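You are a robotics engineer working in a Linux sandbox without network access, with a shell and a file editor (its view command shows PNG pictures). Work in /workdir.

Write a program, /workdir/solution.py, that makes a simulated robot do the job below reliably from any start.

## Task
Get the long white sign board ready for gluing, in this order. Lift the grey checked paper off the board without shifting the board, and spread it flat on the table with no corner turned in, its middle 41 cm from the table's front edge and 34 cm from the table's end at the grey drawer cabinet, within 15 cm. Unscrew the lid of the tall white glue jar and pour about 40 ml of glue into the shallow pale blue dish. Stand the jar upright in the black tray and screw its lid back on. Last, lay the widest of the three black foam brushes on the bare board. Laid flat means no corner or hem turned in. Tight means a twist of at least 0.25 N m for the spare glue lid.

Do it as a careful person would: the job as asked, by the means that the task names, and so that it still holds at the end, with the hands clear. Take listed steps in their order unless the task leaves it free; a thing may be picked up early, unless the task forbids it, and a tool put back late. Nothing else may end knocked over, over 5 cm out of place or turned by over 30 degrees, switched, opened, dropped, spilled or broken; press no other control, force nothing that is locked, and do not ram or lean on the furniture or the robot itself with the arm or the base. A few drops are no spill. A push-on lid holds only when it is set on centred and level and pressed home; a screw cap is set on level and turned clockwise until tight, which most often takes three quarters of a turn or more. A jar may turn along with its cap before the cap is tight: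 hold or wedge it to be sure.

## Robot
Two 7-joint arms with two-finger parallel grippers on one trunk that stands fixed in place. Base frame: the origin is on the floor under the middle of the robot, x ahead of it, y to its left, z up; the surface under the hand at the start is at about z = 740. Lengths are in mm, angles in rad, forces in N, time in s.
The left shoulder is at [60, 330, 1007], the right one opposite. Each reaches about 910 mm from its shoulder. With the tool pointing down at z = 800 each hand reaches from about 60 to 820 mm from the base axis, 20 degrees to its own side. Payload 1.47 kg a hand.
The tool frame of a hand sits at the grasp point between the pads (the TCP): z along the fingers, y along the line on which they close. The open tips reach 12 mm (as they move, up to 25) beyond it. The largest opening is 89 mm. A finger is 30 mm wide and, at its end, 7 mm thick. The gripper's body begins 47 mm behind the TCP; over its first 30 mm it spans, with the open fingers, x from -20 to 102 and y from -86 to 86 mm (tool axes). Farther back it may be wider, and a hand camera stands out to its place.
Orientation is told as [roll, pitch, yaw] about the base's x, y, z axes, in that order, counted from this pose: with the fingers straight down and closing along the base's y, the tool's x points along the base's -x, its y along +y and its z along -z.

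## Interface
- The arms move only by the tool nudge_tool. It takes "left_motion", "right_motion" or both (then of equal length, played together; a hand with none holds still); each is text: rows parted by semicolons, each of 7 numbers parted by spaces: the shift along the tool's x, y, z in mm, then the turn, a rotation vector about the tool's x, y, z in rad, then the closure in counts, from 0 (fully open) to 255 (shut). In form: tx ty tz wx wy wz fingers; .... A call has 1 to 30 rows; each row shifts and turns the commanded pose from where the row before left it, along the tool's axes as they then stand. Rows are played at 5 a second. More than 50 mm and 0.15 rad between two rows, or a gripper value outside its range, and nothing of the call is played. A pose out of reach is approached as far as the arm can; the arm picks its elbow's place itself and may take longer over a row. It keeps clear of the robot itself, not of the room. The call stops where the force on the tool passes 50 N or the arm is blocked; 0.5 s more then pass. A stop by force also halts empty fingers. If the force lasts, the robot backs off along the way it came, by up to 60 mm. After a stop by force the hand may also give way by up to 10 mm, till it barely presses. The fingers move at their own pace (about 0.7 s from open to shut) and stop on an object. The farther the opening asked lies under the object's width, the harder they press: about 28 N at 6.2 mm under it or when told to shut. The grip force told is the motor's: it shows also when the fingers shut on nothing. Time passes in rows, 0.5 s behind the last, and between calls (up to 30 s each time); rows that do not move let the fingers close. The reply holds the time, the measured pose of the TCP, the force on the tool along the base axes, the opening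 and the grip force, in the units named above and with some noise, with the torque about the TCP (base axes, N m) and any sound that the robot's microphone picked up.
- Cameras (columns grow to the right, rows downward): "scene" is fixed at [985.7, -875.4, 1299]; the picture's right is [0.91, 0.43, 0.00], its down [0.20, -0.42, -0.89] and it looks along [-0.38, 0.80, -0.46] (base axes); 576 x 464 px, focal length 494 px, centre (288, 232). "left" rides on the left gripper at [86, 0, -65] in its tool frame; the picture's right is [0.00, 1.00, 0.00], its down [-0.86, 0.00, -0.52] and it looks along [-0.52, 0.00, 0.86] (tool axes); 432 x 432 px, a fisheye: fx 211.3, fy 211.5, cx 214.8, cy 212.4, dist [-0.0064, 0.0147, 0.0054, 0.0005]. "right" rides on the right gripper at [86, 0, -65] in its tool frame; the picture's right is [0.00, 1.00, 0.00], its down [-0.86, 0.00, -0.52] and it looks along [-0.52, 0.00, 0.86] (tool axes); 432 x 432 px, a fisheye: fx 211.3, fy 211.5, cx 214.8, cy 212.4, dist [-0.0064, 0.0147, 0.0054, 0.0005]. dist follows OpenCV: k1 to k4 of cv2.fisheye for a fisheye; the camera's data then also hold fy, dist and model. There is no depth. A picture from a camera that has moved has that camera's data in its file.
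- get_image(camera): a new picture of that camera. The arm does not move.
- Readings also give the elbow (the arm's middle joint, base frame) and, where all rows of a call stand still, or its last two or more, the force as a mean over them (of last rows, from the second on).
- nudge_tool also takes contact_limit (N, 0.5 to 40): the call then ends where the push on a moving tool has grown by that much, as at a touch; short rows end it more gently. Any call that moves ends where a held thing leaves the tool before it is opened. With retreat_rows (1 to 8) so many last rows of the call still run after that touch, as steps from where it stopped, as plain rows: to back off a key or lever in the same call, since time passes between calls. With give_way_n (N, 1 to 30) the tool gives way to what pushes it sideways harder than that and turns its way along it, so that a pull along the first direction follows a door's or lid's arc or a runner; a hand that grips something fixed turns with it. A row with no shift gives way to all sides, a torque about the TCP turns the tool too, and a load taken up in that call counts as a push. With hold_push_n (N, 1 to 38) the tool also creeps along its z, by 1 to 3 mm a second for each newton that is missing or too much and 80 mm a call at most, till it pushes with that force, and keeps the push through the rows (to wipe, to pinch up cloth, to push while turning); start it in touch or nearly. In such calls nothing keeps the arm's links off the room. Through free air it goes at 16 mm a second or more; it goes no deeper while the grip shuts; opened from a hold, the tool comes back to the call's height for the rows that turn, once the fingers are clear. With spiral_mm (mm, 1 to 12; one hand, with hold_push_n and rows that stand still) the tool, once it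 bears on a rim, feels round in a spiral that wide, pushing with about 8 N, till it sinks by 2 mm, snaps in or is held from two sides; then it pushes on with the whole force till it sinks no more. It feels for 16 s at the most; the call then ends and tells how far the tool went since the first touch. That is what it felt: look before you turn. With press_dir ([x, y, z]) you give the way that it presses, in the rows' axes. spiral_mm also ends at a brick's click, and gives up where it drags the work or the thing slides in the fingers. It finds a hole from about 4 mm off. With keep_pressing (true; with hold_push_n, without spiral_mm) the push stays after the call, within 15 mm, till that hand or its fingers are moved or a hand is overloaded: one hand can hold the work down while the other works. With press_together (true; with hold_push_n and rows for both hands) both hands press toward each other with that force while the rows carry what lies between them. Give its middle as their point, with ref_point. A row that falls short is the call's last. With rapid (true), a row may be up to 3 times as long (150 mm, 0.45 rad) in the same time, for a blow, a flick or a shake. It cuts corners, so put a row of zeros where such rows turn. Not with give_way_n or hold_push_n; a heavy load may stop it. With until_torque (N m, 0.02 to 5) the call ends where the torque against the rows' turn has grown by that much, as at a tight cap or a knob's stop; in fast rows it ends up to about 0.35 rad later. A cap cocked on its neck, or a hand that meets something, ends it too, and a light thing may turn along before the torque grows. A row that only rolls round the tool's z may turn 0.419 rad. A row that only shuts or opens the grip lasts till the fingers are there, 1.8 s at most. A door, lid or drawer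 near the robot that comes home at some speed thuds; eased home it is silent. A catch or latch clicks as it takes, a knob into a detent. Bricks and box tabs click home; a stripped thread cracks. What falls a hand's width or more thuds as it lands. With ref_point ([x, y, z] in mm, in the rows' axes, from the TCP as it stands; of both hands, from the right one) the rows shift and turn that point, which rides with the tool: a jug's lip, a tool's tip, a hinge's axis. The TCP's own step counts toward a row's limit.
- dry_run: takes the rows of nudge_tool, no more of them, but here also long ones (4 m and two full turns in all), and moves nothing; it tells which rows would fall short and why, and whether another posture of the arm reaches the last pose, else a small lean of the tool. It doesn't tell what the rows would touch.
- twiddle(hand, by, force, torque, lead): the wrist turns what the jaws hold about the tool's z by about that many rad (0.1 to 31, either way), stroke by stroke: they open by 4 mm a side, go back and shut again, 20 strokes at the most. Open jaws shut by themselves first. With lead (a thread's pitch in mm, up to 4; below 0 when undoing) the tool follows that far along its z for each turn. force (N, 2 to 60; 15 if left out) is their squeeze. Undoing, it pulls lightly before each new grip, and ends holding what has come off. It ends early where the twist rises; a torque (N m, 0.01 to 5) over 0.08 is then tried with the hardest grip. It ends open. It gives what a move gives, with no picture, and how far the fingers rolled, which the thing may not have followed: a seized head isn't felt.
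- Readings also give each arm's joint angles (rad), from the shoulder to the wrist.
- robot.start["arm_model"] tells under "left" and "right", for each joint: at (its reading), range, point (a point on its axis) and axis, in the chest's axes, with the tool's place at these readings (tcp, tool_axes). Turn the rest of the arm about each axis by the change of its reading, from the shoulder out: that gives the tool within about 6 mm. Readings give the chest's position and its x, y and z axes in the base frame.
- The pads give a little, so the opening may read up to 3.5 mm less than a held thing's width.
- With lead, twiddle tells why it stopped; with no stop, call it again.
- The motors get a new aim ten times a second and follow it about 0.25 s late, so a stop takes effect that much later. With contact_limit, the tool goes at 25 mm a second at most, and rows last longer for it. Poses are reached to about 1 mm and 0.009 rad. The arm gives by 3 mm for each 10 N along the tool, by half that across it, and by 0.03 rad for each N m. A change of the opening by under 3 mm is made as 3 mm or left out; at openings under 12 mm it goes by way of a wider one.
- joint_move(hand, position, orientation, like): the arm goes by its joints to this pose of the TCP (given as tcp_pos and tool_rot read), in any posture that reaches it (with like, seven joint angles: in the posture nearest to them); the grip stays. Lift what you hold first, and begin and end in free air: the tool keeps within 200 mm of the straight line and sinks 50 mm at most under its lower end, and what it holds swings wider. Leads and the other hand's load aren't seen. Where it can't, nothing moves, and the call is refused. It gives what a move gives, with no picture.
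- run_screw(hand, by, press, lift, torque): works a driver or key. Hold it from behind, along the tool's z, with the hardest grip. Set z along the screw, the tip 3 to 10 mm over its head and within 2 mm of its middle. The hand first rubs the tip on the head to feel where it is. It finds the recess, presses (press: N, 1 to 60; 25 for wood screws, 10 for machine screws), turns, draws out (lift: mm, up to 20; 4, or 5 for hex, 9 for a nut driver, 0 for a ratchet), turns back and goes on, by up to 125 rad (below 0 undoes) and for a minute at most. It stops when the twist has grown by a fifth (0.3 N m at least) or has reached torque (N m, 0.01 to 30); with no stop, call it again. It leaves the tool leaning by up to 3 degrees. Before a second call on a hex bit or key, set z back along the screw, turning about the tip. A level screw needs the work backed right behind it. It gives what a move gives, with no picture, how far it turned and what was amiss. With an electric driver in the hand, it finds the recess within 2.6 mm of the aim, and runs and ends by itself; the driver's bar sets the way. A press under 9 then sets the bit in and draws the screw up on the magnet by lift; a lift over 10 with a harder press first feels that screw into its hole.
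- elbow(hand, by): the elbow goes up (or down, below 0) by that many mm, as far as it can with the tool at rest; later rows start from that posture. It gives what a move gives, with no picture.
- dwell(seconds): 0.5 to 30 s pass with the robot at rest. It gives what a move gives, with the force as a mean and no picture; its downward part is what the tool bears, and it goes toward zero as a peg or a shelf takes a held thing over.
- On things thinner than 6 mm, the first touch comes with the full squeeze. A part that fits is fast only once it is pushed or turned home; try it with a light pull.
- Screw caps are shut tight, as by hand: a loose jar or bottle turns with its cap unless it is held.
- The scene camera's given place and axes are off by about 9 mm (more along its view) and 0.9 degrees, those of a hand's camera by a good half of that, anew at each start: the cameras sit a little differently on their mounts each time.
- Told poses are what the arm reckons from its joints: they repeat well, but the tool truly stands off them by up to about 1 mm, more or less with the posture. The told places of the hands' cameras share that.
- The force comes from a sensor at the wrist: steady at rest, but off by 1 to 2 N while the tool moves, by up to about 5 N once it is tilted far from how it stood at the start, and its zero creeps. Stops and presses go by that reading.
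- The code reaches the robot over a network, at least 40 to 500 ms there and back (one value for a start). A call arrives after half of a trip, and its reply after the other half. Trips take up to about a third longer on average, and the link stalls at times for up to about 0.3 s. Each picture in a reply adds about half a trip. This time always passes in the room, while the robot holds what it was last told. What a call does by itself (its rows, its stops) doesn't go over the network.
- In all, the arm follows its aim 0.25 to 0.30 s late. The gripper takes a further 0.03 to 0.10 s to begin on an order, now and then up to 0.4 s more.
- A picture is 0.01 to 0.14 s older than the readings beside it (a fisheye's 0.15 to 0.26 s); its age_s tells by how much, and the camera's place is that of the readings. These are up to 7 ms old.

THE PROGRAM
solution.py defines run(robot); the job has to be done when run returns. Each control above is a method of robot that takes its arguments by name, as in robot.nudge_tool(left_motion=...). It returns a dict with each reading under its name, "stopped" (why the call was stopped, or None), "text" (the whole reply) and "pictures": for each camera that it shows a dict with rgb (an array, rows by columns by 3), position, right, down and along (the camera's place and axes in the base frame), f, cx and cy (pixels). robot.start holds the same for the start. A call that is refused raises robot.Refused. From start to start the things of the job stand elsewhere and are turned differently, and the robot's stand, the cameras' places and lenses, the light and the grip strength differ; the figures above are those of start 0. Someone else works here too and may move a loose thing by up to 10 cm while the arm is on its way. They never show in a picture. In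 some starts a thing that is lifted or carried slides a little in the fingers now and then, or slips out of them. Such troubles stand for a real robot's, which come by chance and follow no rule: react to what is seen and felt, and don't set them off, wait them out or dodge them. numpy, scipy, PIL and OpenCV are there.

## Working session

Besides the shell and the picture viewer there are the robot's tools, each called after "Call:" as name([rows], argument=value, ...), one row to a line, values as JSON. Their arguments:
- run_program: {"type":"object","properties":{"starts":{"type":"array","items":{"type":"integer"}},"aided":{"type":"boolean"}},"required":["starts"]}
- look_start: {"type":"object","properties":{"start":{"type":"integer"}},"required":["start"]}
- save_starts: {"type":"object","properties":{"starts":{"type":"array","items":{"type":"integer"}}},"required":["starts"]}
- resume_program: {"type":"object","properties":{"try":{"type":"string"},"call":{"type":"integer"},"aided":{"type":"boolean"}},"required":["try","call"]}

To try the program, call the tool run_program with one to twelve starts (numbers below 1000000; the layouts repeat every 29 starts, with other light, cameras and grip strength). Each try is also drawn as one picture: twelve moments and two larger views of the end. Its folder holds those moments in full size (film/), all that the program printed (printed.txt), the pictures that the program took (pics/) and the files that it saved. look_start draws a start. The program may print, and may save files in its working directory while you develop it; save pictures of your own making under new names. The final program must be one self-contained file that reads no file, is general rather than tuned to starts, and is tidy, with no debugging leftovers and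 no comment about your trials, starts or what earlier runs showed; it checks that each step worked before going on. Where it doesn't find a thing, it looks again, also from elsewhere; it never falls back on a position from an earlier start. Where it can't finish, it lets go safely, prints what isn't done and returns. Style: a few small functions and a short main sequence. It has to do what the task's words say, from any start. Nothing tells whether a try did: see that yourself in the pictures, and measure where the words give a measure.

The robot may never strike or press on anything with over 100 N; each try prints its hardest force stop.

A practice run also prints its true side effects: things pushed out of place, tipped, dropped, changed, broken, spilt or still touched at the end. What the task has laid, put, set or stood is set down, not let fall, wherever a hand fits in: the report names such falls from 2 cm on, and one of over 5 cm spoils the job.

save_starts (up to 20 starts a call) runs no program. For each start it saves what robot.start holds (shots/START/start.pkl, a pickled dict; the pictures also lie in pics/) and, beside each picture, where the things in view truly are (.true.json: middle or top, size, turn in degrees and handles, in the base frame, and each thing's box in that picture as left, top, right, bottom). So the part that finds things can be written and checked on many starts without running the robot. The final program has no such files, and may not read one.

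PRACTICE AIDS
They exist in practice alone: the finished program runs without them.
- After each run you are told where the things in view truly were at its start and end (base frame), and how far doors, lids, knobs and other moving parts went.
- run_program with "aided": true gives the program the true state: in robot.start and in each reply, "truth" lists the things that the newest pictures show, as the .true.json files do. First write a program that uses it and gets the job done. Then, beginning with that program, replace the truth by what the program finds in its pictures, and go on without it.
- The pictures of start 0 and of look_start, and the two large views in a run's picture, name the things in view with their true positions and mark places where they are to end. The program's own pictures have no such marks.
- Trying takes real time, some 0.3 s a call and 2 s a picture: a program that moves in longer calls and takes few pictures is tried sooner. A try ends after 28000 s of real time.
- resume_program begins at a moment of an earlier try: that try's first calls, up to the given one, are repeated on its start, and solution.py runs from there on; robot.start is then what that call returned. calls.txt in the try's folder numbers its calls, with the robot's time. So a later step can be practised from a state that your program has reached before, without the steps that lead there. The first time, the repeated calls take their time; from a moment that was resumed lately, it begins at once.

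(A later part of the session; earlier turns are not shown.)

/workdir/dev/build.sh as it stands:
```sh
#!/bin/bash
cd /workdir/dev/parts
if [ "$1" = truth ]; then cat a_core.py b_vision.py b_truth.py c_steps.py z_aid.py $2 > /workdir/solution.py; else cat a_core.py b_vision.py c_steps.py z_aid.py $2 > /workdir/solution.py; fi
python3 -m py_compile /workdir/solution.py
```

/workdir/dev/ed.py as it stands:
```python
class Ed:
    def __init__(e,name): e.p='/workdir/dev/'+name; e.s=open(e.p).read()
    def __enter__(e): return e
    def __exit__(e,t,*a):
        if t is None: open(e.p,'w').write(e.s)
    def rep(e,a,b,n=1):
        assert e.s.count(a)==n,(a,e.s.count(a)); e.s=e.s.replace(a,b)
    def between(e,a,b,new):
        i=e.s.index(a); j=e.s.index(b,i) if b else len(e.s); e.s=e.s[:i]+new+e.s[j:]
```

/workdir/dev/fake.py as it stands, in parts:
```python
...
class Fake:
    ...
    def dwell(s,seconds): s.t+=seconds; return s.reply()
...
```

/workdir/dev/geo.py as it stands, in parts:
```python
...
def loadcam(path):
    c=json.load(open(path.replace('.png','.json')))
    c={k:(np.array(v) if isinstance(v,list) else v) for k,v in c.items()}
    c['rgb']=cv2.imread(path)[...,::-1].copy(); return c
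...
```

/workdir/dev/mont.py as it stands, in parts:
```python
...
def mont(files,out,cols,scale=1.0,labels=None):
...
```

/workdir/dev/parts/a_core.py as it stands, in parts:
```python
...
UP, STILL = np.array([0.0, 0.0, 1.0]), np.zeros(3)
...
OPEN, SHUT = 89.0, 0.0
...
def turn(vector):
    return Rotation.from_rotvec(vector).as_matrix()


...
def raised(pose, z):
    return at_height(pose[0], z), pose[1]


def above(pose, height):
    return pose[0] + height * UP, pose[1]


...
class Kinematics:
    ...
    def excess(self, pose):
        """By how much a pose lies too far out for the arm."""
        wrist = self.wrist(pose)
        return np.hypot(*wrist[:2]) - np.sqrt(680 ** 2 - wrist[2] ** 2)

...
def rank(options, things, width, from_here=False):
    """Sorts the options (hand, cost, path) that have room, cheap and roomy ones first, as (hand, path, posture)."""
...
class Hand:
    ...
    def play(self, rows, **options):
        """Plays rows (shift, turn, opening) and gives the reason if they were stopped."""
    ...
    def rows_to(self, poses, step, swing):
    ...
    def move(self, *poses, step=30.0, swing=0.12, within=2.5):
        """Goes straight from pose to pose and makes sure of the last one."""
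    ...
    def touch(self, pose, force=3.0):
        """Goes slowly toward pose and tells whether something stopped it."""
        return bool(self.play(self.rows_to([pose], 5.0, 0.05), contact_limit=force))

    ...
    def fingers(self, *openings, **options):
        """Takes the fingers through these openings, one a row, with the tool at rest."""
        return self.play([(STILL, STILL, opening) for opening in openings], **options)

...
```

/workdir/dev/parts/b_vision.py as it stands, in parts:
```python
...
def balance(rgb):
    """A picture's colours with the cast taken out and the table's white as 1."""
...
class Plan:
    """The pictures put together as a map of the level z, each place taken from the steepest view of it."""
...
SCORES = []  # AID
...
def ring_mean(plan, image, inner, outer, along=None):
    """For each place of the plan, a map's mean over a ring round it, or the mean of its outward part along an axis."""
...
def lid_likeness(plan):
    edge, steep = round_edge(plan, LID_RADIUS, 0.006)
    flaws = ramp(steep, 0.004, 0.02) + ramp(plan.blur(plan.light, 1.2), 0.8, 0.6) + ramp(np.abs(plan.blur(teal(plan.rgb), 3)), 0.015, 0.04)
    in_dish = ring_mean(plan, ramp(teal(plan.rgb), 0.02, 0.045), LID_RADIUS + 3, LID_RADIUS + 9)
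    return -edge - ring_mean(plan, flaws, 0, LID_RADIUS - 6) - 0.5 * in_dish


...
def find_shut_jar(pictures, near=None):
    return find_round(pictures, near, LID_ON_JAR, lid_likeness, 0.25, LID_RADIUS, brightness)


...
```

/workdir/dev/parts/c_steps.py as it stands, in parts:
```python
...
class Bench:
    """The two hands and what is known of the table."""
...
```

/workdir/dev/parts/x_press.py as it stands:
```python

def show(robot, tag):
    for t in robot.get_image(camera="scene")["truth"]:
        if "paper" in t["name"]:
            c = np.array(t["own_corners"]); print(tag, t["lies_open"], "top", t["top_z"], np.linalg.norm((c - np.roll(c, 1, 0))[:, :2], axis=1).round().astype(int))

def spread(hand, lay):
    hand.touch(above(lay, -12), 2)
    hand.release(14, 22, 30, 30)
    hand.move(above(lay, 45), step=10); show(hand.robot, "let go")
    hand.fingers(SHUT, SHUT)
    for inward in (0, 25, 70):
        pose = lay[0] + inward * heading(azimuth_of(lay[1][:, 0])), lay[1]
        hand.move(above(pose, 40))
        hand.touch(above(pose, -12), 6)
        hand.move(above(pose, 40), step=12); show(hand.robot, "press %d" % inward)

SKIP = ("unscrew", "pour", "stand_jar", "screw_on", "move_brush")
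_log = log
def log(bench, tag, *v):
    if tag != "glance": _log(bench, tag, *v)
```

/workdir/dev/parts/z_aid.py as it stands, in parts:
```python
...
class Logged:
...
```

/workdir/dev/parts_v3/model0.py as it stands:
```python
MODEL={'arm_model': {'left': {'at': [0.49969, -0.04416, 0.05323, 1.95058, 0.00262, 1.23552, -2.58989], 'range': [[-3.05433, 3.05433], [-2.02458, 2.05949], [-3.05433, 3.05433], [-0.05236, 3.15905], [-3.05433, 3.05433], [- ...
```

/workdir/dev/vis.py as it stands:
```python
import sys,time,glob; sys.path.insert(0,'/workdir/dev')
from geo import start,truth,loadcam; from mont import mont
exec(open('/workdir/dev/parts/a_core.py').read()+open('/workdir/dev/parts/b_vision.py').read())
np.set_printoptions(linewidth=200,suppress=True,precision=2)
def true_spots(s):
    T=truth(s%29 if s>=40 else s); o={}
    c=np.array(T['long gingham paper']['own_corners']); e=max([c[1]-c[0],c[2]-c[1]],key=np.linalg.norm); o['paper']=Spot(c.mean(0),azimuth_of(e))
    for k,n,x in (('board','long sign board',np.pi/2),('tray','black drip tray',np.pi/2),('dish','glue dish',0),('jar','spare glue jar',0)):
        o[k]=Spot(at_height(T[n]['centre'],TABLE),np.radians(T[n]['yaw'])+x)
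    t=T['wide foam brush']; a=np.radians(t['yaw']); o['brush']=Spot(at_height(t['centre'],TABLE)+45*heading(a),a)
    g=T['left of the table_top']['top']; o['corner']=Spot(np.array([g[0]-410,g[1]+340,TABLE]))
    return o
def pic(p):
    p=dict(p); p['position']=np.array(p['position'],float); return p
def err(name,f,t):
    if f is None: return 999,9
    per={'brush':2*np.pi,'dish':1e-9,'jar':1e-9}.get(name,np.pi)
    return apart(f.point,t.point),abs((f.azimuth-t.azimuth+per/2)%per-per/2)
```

Call:
resume_program(try="043_start43", call=26, aided=true)

```text
start 43: the program ran to its end; ended at 132 s after 26 calls; force stops 0; side effects: none; picture: runs/044_start43/film.png
truly, at the start (base frame, mm): long gingham paper middle [790.0, -66.0, 745.0], its own corners [[634.0, -33.0, 745.0], [676.0, -177.0, 745.0], [945.0, -99.0, 745.0], [903.0, 45.0, 745.0]], 100% lying open; left of the table top [635.0, 220.0, 740.0], turned -90.0 degrees; spare glue jar middle [374.0, 28.0, 788.0], turned -53.0 degrees; glue dish middle [480.0, -10.0, 757.0], turned -90.0 degrees; black drip tray top [270.0, -202.0, 743.0], turned -5.0 degrees; wide foam brush middle [259.0, -554.0, 746.0], turned 44.0 degrees; long sign board middle [872.0, -37.0, 742.0], turned -70.0 degrees; spare glue lid middle [374.0, 28.0, 832.0], turned -53.0 degrees; black drip tray middle [270.0, -204.0, 748.0], turned -5.0 degrees; house-shaped wooden box middle [643.0, -389.0, 758.0], turned -130.0 degrees; red house plaque middle [639.0, -393.0, 749.0], turned -130.0 degrees; wide foam brush head middle [316.0, -499.0, 747.0]; black candle holder middle [737.0, -380.0, 799.0], turned -90.0 degrees
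truly, at the end (base frame, mm): long gingham paper middle [622.0, 241.0, 753.0], its own corners [[475.0, 256.0, 745.0], [496.0, 167.0, 742.0], [771.0, 198.0, 740.0], [739.0, 344.0, 740.0]], 91% lying open; left of the table top [635.0, 220.0, 740.0], turned -90.0 degrees; spare glue jar middle [374.0, 28.0, 788.0], turned -53.0 degrees; glue dish middle [480.0, -10.0, 757.0], turned -90.0 degrees; black drip tray top [270.0, -202.0, 743.0], turned -5.0 degrees; wide foam brush middle [259.0, -554.0, 746.0], turned 44.0 degrees; long sign board middle [872.0, -37.0, 742.0], turned -70.0 degrees; spare glue lid middle [374.0, 28.0, 832.0], turned -53.0 degrees; blue rag middle [589.0, 466.0, 743.0], its own corners [[507.0, 536.0, 743.0], [519.0, 389.0, 743.0], [665.0, 397.0, 746.0], [655.0, 544.0, 743.0]], 100% lying open; narrow foam brush middle [863.0, 271.0, 746.0], turned -4.0 degrees; pine shelf block middle [762.0, 475.0, 749.0], turned -94.0 degrees; medium foam brush middle [868.0, 320.0, 746.0], turned 2.0 degrees; narrow foam brush head middle [938.0, 266.0, 747.0]; medium foam brush head middle [942.0, 323.0, 747.0]
down [635.0, 242.0, 761.0] open 0.9 top 784.0 sides [273. 111. 278. 146.] [740. 740. 754. 784.]
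ajar [635.0, 243.0, 748.0] open 0.96 top 766.0 sides [278. 120. 279. 150.] [742. 740. 740. 740.]
[  2.8   1.5 -39.4] [ 0.39 -0.2  10.28] [-0.12  0.08 -0.01]
spread 12 [629.0, 234.0, 752.0] open 0.9 top 775.0 sides [279.  91. 277. 150.] [740. 740. 747. 740.]
   call 11 nudge_tool STOP stopped in row 7 (right hand): the held thing left the tool; the commanded pose is now the measured one
lifted [631.0, 215.0, 787.0] open 0.76 top 835.0 sides [277.  81. 277. 129.] [747. 820. 815. 740.]
   call 18 nudge_tool MOVED long gingham paper [631. 236. 750.] -> [621. 260. 752.] tilt None in hand [100.  -6.  41.] -> [ 93. -27.  -2.]
[  5.6   4.2 -40.3] [ 0.34 -2.23 22.69] [-0.92  0.23 -0.05]
spread 24 [621.0, 260.0, 752.0] open 0.88 top 779.0 sides [278.  77. 276. 150.] [741. 740. 740. 740.]
   call 21 nudge_tool STOP stopped in row 8 (right hand): the held thing left the tool; the commanded pose is now the measured one
lifted [622.0, 241.0, 753.0] open 0.91 top 778.0 sides [278.  91. 277. 149.] [745. 742. 740. 740.]
```

```bash
cd /workdir; cat > dev/parts/x_t.py <<'E'

def run(robot):
    robot = Logged(robot); robot.start = {**robot.start, **MODEL, **robot.dwell(seconds=0.5)}
    b = Bench(robot); left, hand = b.hands; hand.opening = SHUT
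    print(hand.p, hand.rot[:, 2], hand.joints, hand.force, hand.arm.excess(hand.pose))
    for limit in (2, 2, 6):
        why = hand.play(hand.rows_to([raised(hand.pose, 752)], 5.0, 0.05), contact_limit=limit); print(hand.p, hand.force, hand.joints, why)
E
bash dev/build.sh dev "model0.py x_t.py"; cat runs/044_start43/calls.txt | head -30 | tail -8
```

```text
23 47.7 s nudge_tool
24 48.5 s nudge_tool
25 54.7 s nudge_tool
26 56.1 s nudge_tool
27 57.2 s dwell
28 57.3 s get_image
29 57.4 s get_image
30 59.8 s nudge_tool
```

Call:
resume_program(try="043_start43", call=25, aided=true)

```text
start 43: the program ran to its end; ended at 59 s after 4 calls; force stops 0; side effects: paper long is still touched; picture: runs/045_start43/film.png
truly, at the start (base frame, mm): long gingham paper middle [790.0, -66.0, 745.0], its own corners [[634.0, -33.0, 745.0], [676.0, -177.0, 745.0], [945.0, -99.0, 745.0], [903.0, 45.0, 745.0]], 100% lying open; left of the table top [635.0, 220.0, 740.0], turned -90.0 degrees; spare glue jar middle [374.0, 28.0, 788.0], turned -53.0 degrees; glue dish middle [480.0, -10.0, 757.0], turned -90.0 degrees; black drip tray top [270.0, -202.0, 743.0], turned -5.0 degrees; wide foam brush middle [259.0, -554.0, 746.0], turned 44.0 degrees; long sign board middle [872.0, -37.0, 742.0], turned -70.0 degrees; spare glue lid middle [374.0, 28.0, 832.0], turned -53.0 degrees; black drip tray middle [270.0, -204.0, 748.0], turned -5.0 degrees; house-shaped wooden box middle [643.0, -389.0, 758.0], turned -130.0 degrees; red house plaque middle [639.0, -393.0, 749.0], turned -130.0 degrees; wide foam brush head middle [316.0, -499.0, 747.0]; black candle holder middle [737.0, -380.0, 799.0], turned -90.0 degrees
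truly, at the end (base frame, mm): long gingham paper middle [634.0, 242.0, 761.0], its own corners [[492.0, 283.0, 740.0], [503.0, 173.0, 740.0], [781.0, 189.0, 756.0], [760.0, 334.0, 785.0]], 90% lying open; left of the table top [635.0, 220.0, 740.0], turned -90.0 degrees; spare glue jar middle [374.0, 28.0, 788.0], turned -53.0 degrees; glue dish middle [480.0, -10.0, 757.0], turned -90.0 degrees; black drip tray top [270.0, -202.0, 743.0], turned -5.0 degrees; wide foam brush middle [259.0, -554.0, 746.0], turned 44.0 degrees; long sign board middle [872.0, -37.0, 742.0], turned -70.0 degrees; blue rag middle [589.0, 466.0, 743.0], its own corners [[507.0, 536.0, 743.0], [519.0, 389.0, 743.0], [665.0, 397.0, 746.0], [655.0, 544.0, 743.0]], 100% lying open; spare glue lid middle [374.0, 28.0, 832.0], turned -53.0 degrees; narrow foam brush middle [863.0, 271.0, 746.0], turned -4.0 degrees; pine shelf block middle [762.0, 475.0, 749.0], turned -94.0 degrees; medium foam brush middle [868.0, 320.0, 746.0], turned 2.0 degrees; narrow foam brush head middle [938.0, 266.0, 747.0]; medium foam brush head middle [942.0, 323.0, 747.0]
[524.2 228.3 780.9] [ 2.04544799e-01  7.34861768e-04 -9.78856928e-01] [ 0.948  1.052 -0.051  1.007 -0.145  0.96   0.998] [ 0.06  0.18 -0.06] 11.454147579514938
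[524.5 228.8 770.1] [ 0.1 -0.1  0.9] [ 0.948  1.075 -0.052  1.    -0.145  0.948  1.   ] stopped in row 4 (right hand): the force on the tool changed by as much as was asked; the commanded pose now lies on the row's line, as far along as the tool got
[524.1 228.1 770.1] [0.1 0.  1. ] [ 0.948  1.07  -0.052  1.009 -0.145  0.942  1.   ] stopped in row 2 (right hand): the force on the tool changed by as much as was asked; the commanded pose now lies on the row's line, as far along as the tool got
[524.3 228.9 770.1] [-0.1  0.   0.7] [ 0.948  1.075 -0.052  1.    -0.145  0.948  1.   ] stopped in row 3 (right hand): the force on the tool changed by as much as was asked; the commanded pose now lies on the row's line, as far along as the tool got
```

Call:
resume_program(try="043_start43", call=26, aided=true)

```text
start 43: the program ran to its end; ended at 60 s after 4 calls; force stops 0; side effects: paper long is still touched; picture: runs/046_start43/film.png
truly, at the start (base frame, mm): long gingham paper middle [790.0, -66.0, 745.0], its own corners [[634.0, -33.0, 745.0], [676.0, -177.0, 745.0], [945.0, -99.0, 745.0], [903.0, 45.0, 745.0]], 100% lying open; left of the table top [635.0, 220.0, 740.0], turned -90.0 degrees; spare glue jar middle [374.0, 28.0, 788.0], turned -53.0 degrees; glue dish middle [480.0, -10.0, 757.0], turned -90.0 degrees; black drip tray top [270.0, -202.0, 743.0], turned -5.0 degrees; wide foam brush middle [259.0, -554.0, 746.0], turned 44.0 degrees; long sign board middle [872.0, -37.0, 742.0], turned -70.0 degrees; spare glue lid middle [374.0, 28.0, 832.0], turned -53.0 degrees; black drip tray middle [270.0, -204.0, 748.0], turned -5.0 degrees; house-shaped wooden box middle [643.0, -389.0, 758.0], turned -130.0 degrees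; red house plaque middle [639.0, -393.0, 749.0], turned -130.0 degrees; wide foam brush head middle [316.0, -499.0, 747.0]; black candle holder middle [737.0, -380.0, 799.0], turned -90.0 degrees
truly, at the end (base frame, mm): long gingham paper middle [635.0, 242.0, 761.0], its own corners [[492.0, 283.0, 740.0], [503.0, 172.0, 740.0], [781.0, 189.0, 754.0], [760.0, 333.0, 785.0]], 90% lying open; left of the table top [635.0, 220.0, 740.0], turned -90.0 degrees; spare glue jar middle [374.0, 28.0, 788.0], turned -53.0 degrees; glue dish middle [480.0, -10.0, 757.0], turned -90.0 degrees; black drip tray top [270.0, -202.0, 743.0], turned -5.0 degrees; wide foam brush middle [259.0, -554.0, 746.0], turned 44.0 degrees; long sign board middle [872.0, -37.0, 742.0], turned -70.0 degrees; blue rag middle [589.0, 466.0, 743.0], its own corners [[507.0, 536.0, 743.0], [519.0, 389.0, 743.0], [665.0, 397.0, 746.0], [655.0, 544.0, 743.0]], 100% lying open; spare glue lid middle [374.0, 28.0, 832.0], turned -53.0 degrees; narrow foam brush middle [863.0, 271.0, 746.0], turned -4.0 degrees; pine shelf block middle [762.0, 475.0, 749.0], turned -94.0 degrees; medium foam brush middle [868.0, 320.0, 746.0], turned 2.0 degrees; narrow foam brush head middle [938.0, 266.0, 747.0]; medium foam brush head middle [942.0, 323.0, 747.0]
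[524.8 228.6 770.1] [ 1.97687889e-01  7.10227161e-04 -9.80264757e-01] [ 0.944  1.08  -0.047  0.988 -0.141  0.958  0.993] [-0.04 -0.09  0.43] 12.043435967115215
[525.3 228.2 769.9] [-0.1  0.1  0.9] [ 0.942  1.08  -0.047  0.988 -0.14   0.958  0.993] stopped in row 2 (right hand): the force on the tool changed by as much as was asked; the commanded pose now lies on the row's line, as far along as the tool got
[525.1 228.3 769.9] [0.  0.  0.9] [ 0.942  1.08  -0.047  0.988 -0.141  0.958  0.993] stopped in row 3 (right hand): the force on the tool changed by as much as was asked; the commanded pose now lies on the row's line, as far along as the tool got
[524.9 228.3 769.9] [0.2 0.1 1.1] [ 0.944  1.072 -0.049  1.004 -0.141  0.944  0.995] stopped in row 3 (right hand): the force on the tool changed by as much as was asked; the commanded pose now lies on the row's line, as far along as the tool got
```

```bash
cd /workdir; python3 - <<'E'
import sys; sys.path.insert(0,'dev')
from ed import Ed
with Ed('parts/x_press.py') as e:
    e.between('    hand.fingers(SHUT, SHUT)','SKIP =','''    hand.opening = SHUT
    presses = [(hand, 0, [(lay[0] + 45 * UP, lay[1] @ turn(way * np.pi / 2 * UP))]) for way in (-1, 1)]
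    pose = rank(presses, [], SHUT, from_here=True)[0][1][0]
    hand.move(pose)
    hand.touch(above(pose, -60), 6); print(hand.p - lay[0])
    hand.move(above(pose, 15), step=12); show(hand.robot, "pressed")

''')
E
bash dev/build.sh dev "x_press.py"
cat > dev/t9.py <<'E'
from vis import *
def survey(d):
    ps=[loadcam(f) for f in sorted(glob.glob(d+'/pics/*.png')) if '000_' not in f][:6]
    for p in ps: p['rgb']=balance(p['rgb']); p['in_front']=[]
    return ps
def show(plan): return np.ascontiguousarray(((plan.rgb*plan.known[...,None]).clip(0,1.2)*200).astype(np.uint8)[::-1,::-1,::-1])
if __name__=='__main__':
  ims=[];lab=[]
  for d,jar in (('043_start42',(336,-31)),('043_start43',(374,28)),('043_start44',(289,-228))):
    ps=survey('runs/'+d); f=find_shut_jar(ps); print(d,f.point,SCORES[-1])
    for c in ([np.array([*jar,0.])]+[f.point]*(d!='043_start44')):
      for i,p in enumerate(ps):
        plan=Plan([p],(c,70),839,2.2); sc=lid_likeness(plan); sh=ring_mean(plan,plan.known,0,29)>0.97
        near=np.hypot(plan.x-c[0],plan.y-c[1])<18; k=np.unravel_index(np.where(near,sc,-9).argmax(),sc.shape)
        ims.append(show(Plan([p],(c,70),839,0.7))); lab.append('%.2f %.0f %.0f'%(sc[k],plan.x[k]-c[0],plan.y[k]-c[1]) if sh[k] else '-')
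  mont(ims,'v/a.png',6,1.0,lab)
E
python3 dev/t9.py
```

```text
043_start42 [1122.2  346.2  740. ] 0.6499264240264893
043_start43 [1115.6  392.4  740. ] 0.6259365081787109
043_start44 [ 288.4 -230.2  740. ] 0.6481724128037769
```

Call:
run_program(starts=[41,42,43,44,46,40], aided=true)

```text
start 41: the program ran to its end; ended at 88 s after 38 calls; force stops 0; side effects: none; picture: runs/047_start41/film.png
truly, at the start (base frame, mm): long gingham paper middle [816.0, -235.0, 745.0], its own corners [[679.0, -154.0, 745.0], [673.0, -304.0, 745.0], [952.0, -316.0, 745.0], [959.0, -166.0, 745.0]], 100% lying open; left of the table top [635.0, 70.0, 740.0], turned -90.0 degrees; spare glue jar middle [248.0, -442.0, 788.0], turned -40.0 degrees; glue dish middle [480.0, -160.0, 757.0], turned -90.0 degrees; black drip tray top [306.0, -186.0, 743.0], turned -71.0 degrees; wide foam brush middle [352.0, -292.0, 746.0], turned 176.0 degrees; long sign board middle [903.0, -234.0, 742.0], turned -89.0 degrees; spare glue lid middle [248.0, -442.0, 832.0], turned -40.0 degrees; wide foam brush head middle [273.0, -286.0, 747.0]; house-shaped wooden box middle [643.0, -539.0, 758.0], turned -130.0 degrees; red house plaque middle [639.0, -543.0, 749.0], turned -130.0 degrees; black drip tray middle [305.0, -187.0, 748.0], turned -71.0 degrees
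truly, at the end (base frame, mm): long gingham paper middle [636.0, 105.0, 745.0], its own corners [[492.0, 161.0, 749.0], [501.0, 31.0, 748.0], [780.0, 40.0, 740.0], [770.0, 189.0, 740.0]], 99% lying open; left of the table top [635.0, 70.0, 740.0], turned -90.0 degrees; spare glue jar middle [248.0, -442.0, 788.0], turned -40.0 degrees; glue dish middle [480.0, -160.0, 757.0], turned -90.0 degrees; black drip tray top [306.0, -186.0, 743.0], turned -71.0 degrees; wide foam brush middle [352.0, -292.0, 746.0], turned 176.0 degrees; long sign board middle [903.0, -234.0, 742.0], turned -89.0 degrees; spare glue lid middle [248.0, -442.0, 832.0], turned -40.0 degrees; wide foam brush head middle [273.0, -286.0, 747.0]; house-shaped wooden box middle [643.0, -539.0, 758.0], turned -130.0 degrees; red house plaque middle [639.0, -543.0, 749.0], turned -130.0 degrees
  17.0 #12 survey [0.99 0.9  0.82 0.76 1.21 0.92] corner@(223 433) paper(-5.7 -1.9) tray(-6.2 -0.0) dish(-5.2 -5.5) jar(-5.8 +2.8) brush(-10.7 +2.0)
  56.5 #24 paper lifted right 1.7 [ 0.  0. -1.]
let go 0.97 top 769.0 [279 124 279 150]
[-0.29985397 -0.22188638  7.8       ]
pressed 0.99 top 761.0 [279 130 279 149]

start 42: the program ran to its end; ended at 93 s after 40 calls; force stops 0; side effects: none; picture: runs/047_start42/film.png
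truly, at the start (base frame, mm): long gingham paper middle [995.0, -139.0, 745.0], its own corners [[1149.0, -177.0, 745.0], [1112.0, -32.0, 745.0], [841.0, -101.0, 745.0], [878.0, -247.0, 745.0]], 100% lying open; left of the table top [635.0, 170.0, 740.0], turned -90.0 degrees; spare glue jar middle [336.0, -31.0, 788.0], turned -16.0 degrees; glue dish middle [480.0, -60.0, 757.0], turned -90.0 degrees; black drip tray top [409.0, -328.0, 743.0], turned -8.0 degrees; wide foam brush middle [297.0, -506.0, 746.0], turned -12.0 degrees; long sign board middle [912.0, -165.0, 742.0], turned 108.0 degrees; spare glue lid middle [336.0, -31.0, 832.0], turned -16.0 degrees; black drip tray middle [409.0, -330.0, 748.0], turned -8.0 degrees; house-shaped wooden box middle [643.0, -439.0, 758.0], turned -130.0 degrees; red house plaque middle [639.0, -443.0, 749.0], turned -130.0 degrees; wide foam brush head middle [374.0, -523.0, 747.0]; black candle holder middle [737.0, -430.0, 799.0], turned -90.0 degrees; masking tape roll middle [818.0, -412.0, 849.0], turned -55.0 degrees; round foam dauber head middle [802.0, -422.0, 804.0]; blue rag middle [589.0, 416.0, 743.0], its own corners [[507.0, 486.0, 743.0], [519.0, 339.0, 743.0], [665.0, 347.0, 746.0], [654.0, 494.0, 743.0]], 100% lying open
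truly, at the end (base frame, mm): long gingham paper middle [627.0, 164.0, 749.0], its own corners [[770.0, 99.0, 740.0], [760.0, 248.0, 740.0], [498.0, 212.0, 800.0], [504.0, 100.0, 801.0]], 95% lying open; left of the table top [635.0, 170.0, 740.0], turned -90.0 degrees; spare glue jar middle [336.0, -31.0, 788.0], turned -16.0 degrees; glue dish middle [480.0, -60.0, 757.0], turned -90.0 degrees; black drip tray top [409.0, -328.0, 743.0], turned -8.0 degrees; wide foam brush middle [297.0, -506.0, 746.0], turned -12.0 degrees; long sign board middle [912.0, -165.0, 742.0], turned 108.0 degrees; wide foam brush head middle [374.0, -523.0, 747.0]; black drip tray middle [409.0, -330.0, 748.0], turned -8.0 degrees
  17.6 #12 survey [0.95 0.87 0.95 0.63 0.63 0.94] corner@(223 505) paper(-1.1 +8.4) tray(-1.7 +7.6) dish(+7.3 -10.5) jar(+790.6 +311.2) brush(+2.3 +5.9)
  60.7 #25 paper lifted right 1.7 [ 0.62  0.17 -0.76]
let go 0.94 top 777.0 [279 151 278 116]
[ 0.30424732  1.21286685 -5.5194778 ]
pressed 0.95 top 801.0 [266 149 264 112]

start 43: the program ran to its end; ended at 86 s after 38 calls; force stops 0; side effects: none; picture: runs/047_start43/film.png
truly, at the start (base frame, mm): long gingham paper middle [790.0, -66.0, 745.0], its own corners [[634.0, -33.0, 745.0], [676.0, -177.0, 745.0], [945.0, -99.0, 745.0], [903.0, 45.0, 745.0]], 100% lying open; left of the table top [635.0, 220.0, 740.0], turned -90.0 degrees; spare glue jar middle [374.0, 28.0, 788.0], turned -53.0 degrees; glue dish middle [480.0, -10.0, 757.0], turned -90.0 degrees; black drip tray top [270.0, -202.0, 743.0], turned -5.0 degrees; wide foam brush middle [259.0, -554.0, 746.0], turned 44.0 degrees; long sign board middle [872.0, -37.0, 742.0], turned -70.0 degrees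; spare glue lid middle [374.0, 28.0, 832.0], turned -53.0 degrees; black drip tray middle [270.0, -204.0, 748.0], turned -5.0 degrees; house-shaped wooden box middle [643.0, -389.0, 758.0], turned -130.0 degrees; red house plaque middle [639.0, -393.0, 749.0], turned -130.0 degrees; wide foam brush head middle [316.0, -499.0, 747.0]; black candle holder middle [737.0, -380.0, 799.0], turned -90.0 degrees
truly, at the end (base frame, mm): long gingham paper middle [636.0, 220.0, 745.0], its own corners [[495.0, 285.0, 750.0], [497.0, 153.0, 752.0], [776.0, 147.0, 740.0], [774.0, 297.0, 740.0]], 99% lying open; left of the table top [635.0, 220.0, 740.0], turned -90.0 degrees; spare glue jar middle [374.0, 28.0, 788.0], turned -53.0 degrees; glue dish middle [480.0, -10.0, 757.0], turned -90.0 degrees; black drip tray top [270.0, -202.0, 743.0], turned -5.0 degrees; wide foam brush middle [259.0, -554.0, 746.0], turned 44.0 degrees; long sign board middle [872.0, -37.0, 742.0], turned -70.0 degrees; wide foam brush head middle [316.0, -499.0, 747.0]; blue rag middle [589.0, 466.0, 743.0], its own corners [[507.0, 536.0, 743.0], [519.0, 389.0, 743.0], [665.0, 397.0, 746.0], [655.0, 544.0, 743.0]], 100% lying open
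  15.9 #12 survey [0.96 0.77 0.76 0.72 0.64 0.92] corner@(223 565) paper(-4.5 -5.1) tray(-7.0 -2.3) dish(+2.2 +0.4) jar(+746.0 +366.6) brush(-0.6 +3.0)
  56.5 #24 paper lifted right 1.6 [ 0.1   0.03 -1.  ]
let go 0.95 top 773.0 [278 119 279 150]
[-0.32041208  0.23347272  2.02239878]
pressed 0.99 top 757.0 [279 132 279 150]

start 44: the program ran to its end; ended at 92 s after 37 calls; force stops 0; side effects: none; picture: runs/047_start44/film.png
truly, at the start (base frame, mm): long gingham paper middle [767.0, -139.0, 745.0], its own corners [[640.0, -44.0, 745.0], [617.0, -192.0, 745.0], [894.0, -235.0, 745.0], [917.0, -87.0, 745.0]], 100% lying open; left of the table top [635.0, 170.0, 740.0], turned -90.0 degrees; spare glue jar middle [289.0, -228.0, 788.0], turned 18.0 degrees; glue dish middle [480.0, -60.0, 757.0], turned -90.0 degrees; black drip tray top [327.0, -12.0, 743.0], turned 92.0 degrees; wide foam brush middle [381.0, -340.0, 746.0], turned 54.0 degrees; long sign board middle [854.0, -148.0, 742.0], turned -95.0 degrees; spare glue lid middle [289.0, -228.0, 832.0], turned 18.0 degrees; black drip tray middle [328.0, -12.0, 748.0], turned 92.0 degrees; wide foam brush head middle [427.0, -276.0, 747.0]
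truly, at the end (base frame, mm): long gingham paper middle [652.0, 170.0, 744.0], its own corners [[737.0, 300.0, 741.0], [587.0, 310.0, 747.0], [565.0, 41.0, 743.0], [714.0, 27.0, 740.0]], 99% lying open; left of the table top [635.0, 170.0, 740.0], turned -90.0 degrees; spare glue jar middle [289.0, -228.0, 788.0], turned 18.0 degrees; glue dish middle [480.0, -60.0, 757.0], turned -90.0 degrees; black drip tray top [327.0, -12.0, 743.0], turned 92.0 degrees; wide foam brush middle [381.0, -340.0, 746.0], turned 54.0 degrees; long sign board middle [854.0, -148.0, 742.0], turned -95.0 degrees; spare glue lid middle [289.0, -228.0, 832.0], turned 18.0 degrees
  16.7 #12 survey [0.96 0.87 0.93 0.74 0.62 0.94] corner@(235 517) paper(+1.5 -4.0) tray(+16.0 +4.6) dish(+14.1 +3.5) jar(-0.6 -2.2) brush(+2.5 +2.1)
   call 22 nudge_tool MOVED long gingham paper [ 769. -145.  747.] -> [ 765. -140.  800.] tilt None in hand [35.  0. 34.] -> [32. -1. 77.]
  59.3 #23 paper lifted right 1.7 [ 0.03  0.2  -0.98]
   call 24 nudge_tool MOVED long gingham paper [ 767. -139.  804.] -> [646. 176. 745.] tilt None in hand [32.  0. 78.] -> [36.  1. 44.]
let go 0.97 top 764.0 [273 150 258 150]
[ 0.29889986 -0.26423201 -0.40163783]
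pressed 0.99 top 764.0 [274 150 270 150]

start 46: the program ran to its end; ended at 88 s after 38 calls; force stops 0; side effects: none; picture: runs/047_start46/film.png
truly, at the start (base frame, mm): long gingham paper middle [833.0, -188.0, 745.0], its own corners [[701.0, -99.0, 745.0], [686.0, -248.0, 745.0], [964.0, -277.0, 745.0], [980.0, -128.0, 745.0]], 100% lying open; left of the table top [635.0, 170.0, 740.0], turned -90.0 degrees; spare glue jar middle [433.0, -377.0, 788.0], turned 3.0 degrees; glue dish middle [480.0, -60.0, 757.0], turned -90.0 degrees; black drip tray top [288.0, -150.0, 743.0], turned 88.0 degrees; wide foam brush middle [421.0, -179.0, 746.0], turned -60.0 degrees; long sign board middle [920.0, -192.0, 742.0], turned -92.0 degrees; spare glue lid middle [433.0, -377.0, 832.0], turned 3.0 degrees; wide foam brush head middle [460.0, -247.0, 747.0]; black drip tray middle [289.0, -150.0, 748.0], turned 88.0 degrees
truly, at the end (base frame, mm): long gingham paper middle [613.0, 184.0, 745.0], its own corners [[470.0, 243.0, 757.0], [481.0, 105.0, 762.0], [757.0, 119.0, 740.0], [747.0, 268.0, 740.0]], 100% lying open; left of the table top [635.0, 170.0, 740.0], turned -90.0 degrees; spare glue jar middle [433.0, -377.0, 788.0], turned 3.0 degrees; glue dish middle [480.0, -60.0, 757.0], turned -90.0 degrees; black drip tray top [288.0, -150.0, 743.0], turned 88.0 degrees; wide foam brush middle [421.0, -179.0, 746.0], turned -60.0 degrees; long sign board middle [920.0, -192.0, 742.0], turned -92.0 degrees; spare glue lid middle [433.0, -377.0, 832.0], turned 3.0 degrees
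  15.3 #12 survey [0.9  0.89 0.82 0.76 1.04 0.94] corner@(208 513) paper(+5.3 +0.7) tray(+1.5 +3.0) dish(+0.4 +3.0) jar(+0.6 +1.6) brush(+5.7 -5.8)
  56.2 #24 paper lifted right 1.7 [ 0.  0. -1.]
let go 0.95 top 771.0 [278 124 279 150]
[0.4325438  0.85942028 2.5       ]
pressed 1.0 top 762.0 [278 138 276 149]

start 40: the program ran to its end; ended at 84 s after 38 calls; force stops 0; side effects: none; picture: runs/047_start40/film.png
truly, at the start (base frame, mm): long gingham paper middle [779.0, -177.0, 745.0], its own corners [[659.0, -73.0, 745.0], [626.0, -219.0, 745.0], [899.0, -281.0, 745.0], [932.0, -135.0, 745.0]], 100% lying open; left of the table top [635.0, 170.0, 740.0], turned -90.0 degrees; spare glue jar middle [440.0, -385.0, 788.0], turned -48.0 degrees; glue dish middle [480.0, -60.0, 757.0], turned -90.0 degrees; black drip tray top [289.0, -6.0, 743.0], turned -131.0 degrees; wide foam brush middle [464.0, -270.0, 746.0], turned -150.0 degrees; long sign board middle [865.0, -192.0, 742.0], turned -99.0 degrees; spare glue lid middle [440.0, -385.0, 832.0], turned -48.0 degrees; wide foam brush head middle [395.0, -309.0, 747.0]; black drip tray middle [288.0, -5.0, 748.0], turned -131.0 degrees; house-shaped wooden box middle [643.0, -439.0, 758.0], turned -130.0 degrees; red house plaque middle [639.0, -443.0, 749.0], turned -130.0 degrees
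truly, at the end (base frame, mm): long gingham paper middle [632.0, 186.0, 743.0], its own corners [[714.0, 320.0, 742.0], [565.0, 325.0, 741.0], [546.0, 58.0, 746.0], [695.0, 44.0, 740.0]], 100% lying open; left of the table top [635.0, 170.0, 740.0], turned -90.0 degrees; spare glue jar middle [440.0, -385.0, 788.0], turned -48.0 degrees; glue dish middle [480.0, -60.0, 757.0], turned -90.0 degrees; black drip tray top [289.0, -6.0, 743.0], turned -131.0 degrees; wide foam brush middle [464.0, -270.0, 746.0], turned -150.0 degrees; long sign board middle [865.0, -192.0, 742.0], turned -99.0 degrees; spare glue lid middle [440.0, -385.0, 832.0], turned -48.0 degrees; wide foam brush head middle [395.0, -309.0, 747.0]
  14.9 #12 survey [0.94 0.87 0.86 0.65 1.07 0.93] corner@(217 523) paper(+8.7 -7.4) tray(-2.7 +3.5) dish(+0.8 +1.3) jar(+4.6 -5.8) brush(+0.5 -9.5)
   call 22 nudge_tool MOVED long gingham paper [ 783. -182.  751.] -> [ 781. -179.  804.] tilt None in hand [38. -6. 30.] -> [35. -6. 74.]
  50.8 #23 paper lifted right 1.5 [ 0.04  0.19 -0.98]
let go 0.99 top 760.0 [277 150 256 150]
[-0.75201571  0.20049824 -1.00163783]
pressed 1.0 top 757.0 [277 149 268 150]
```

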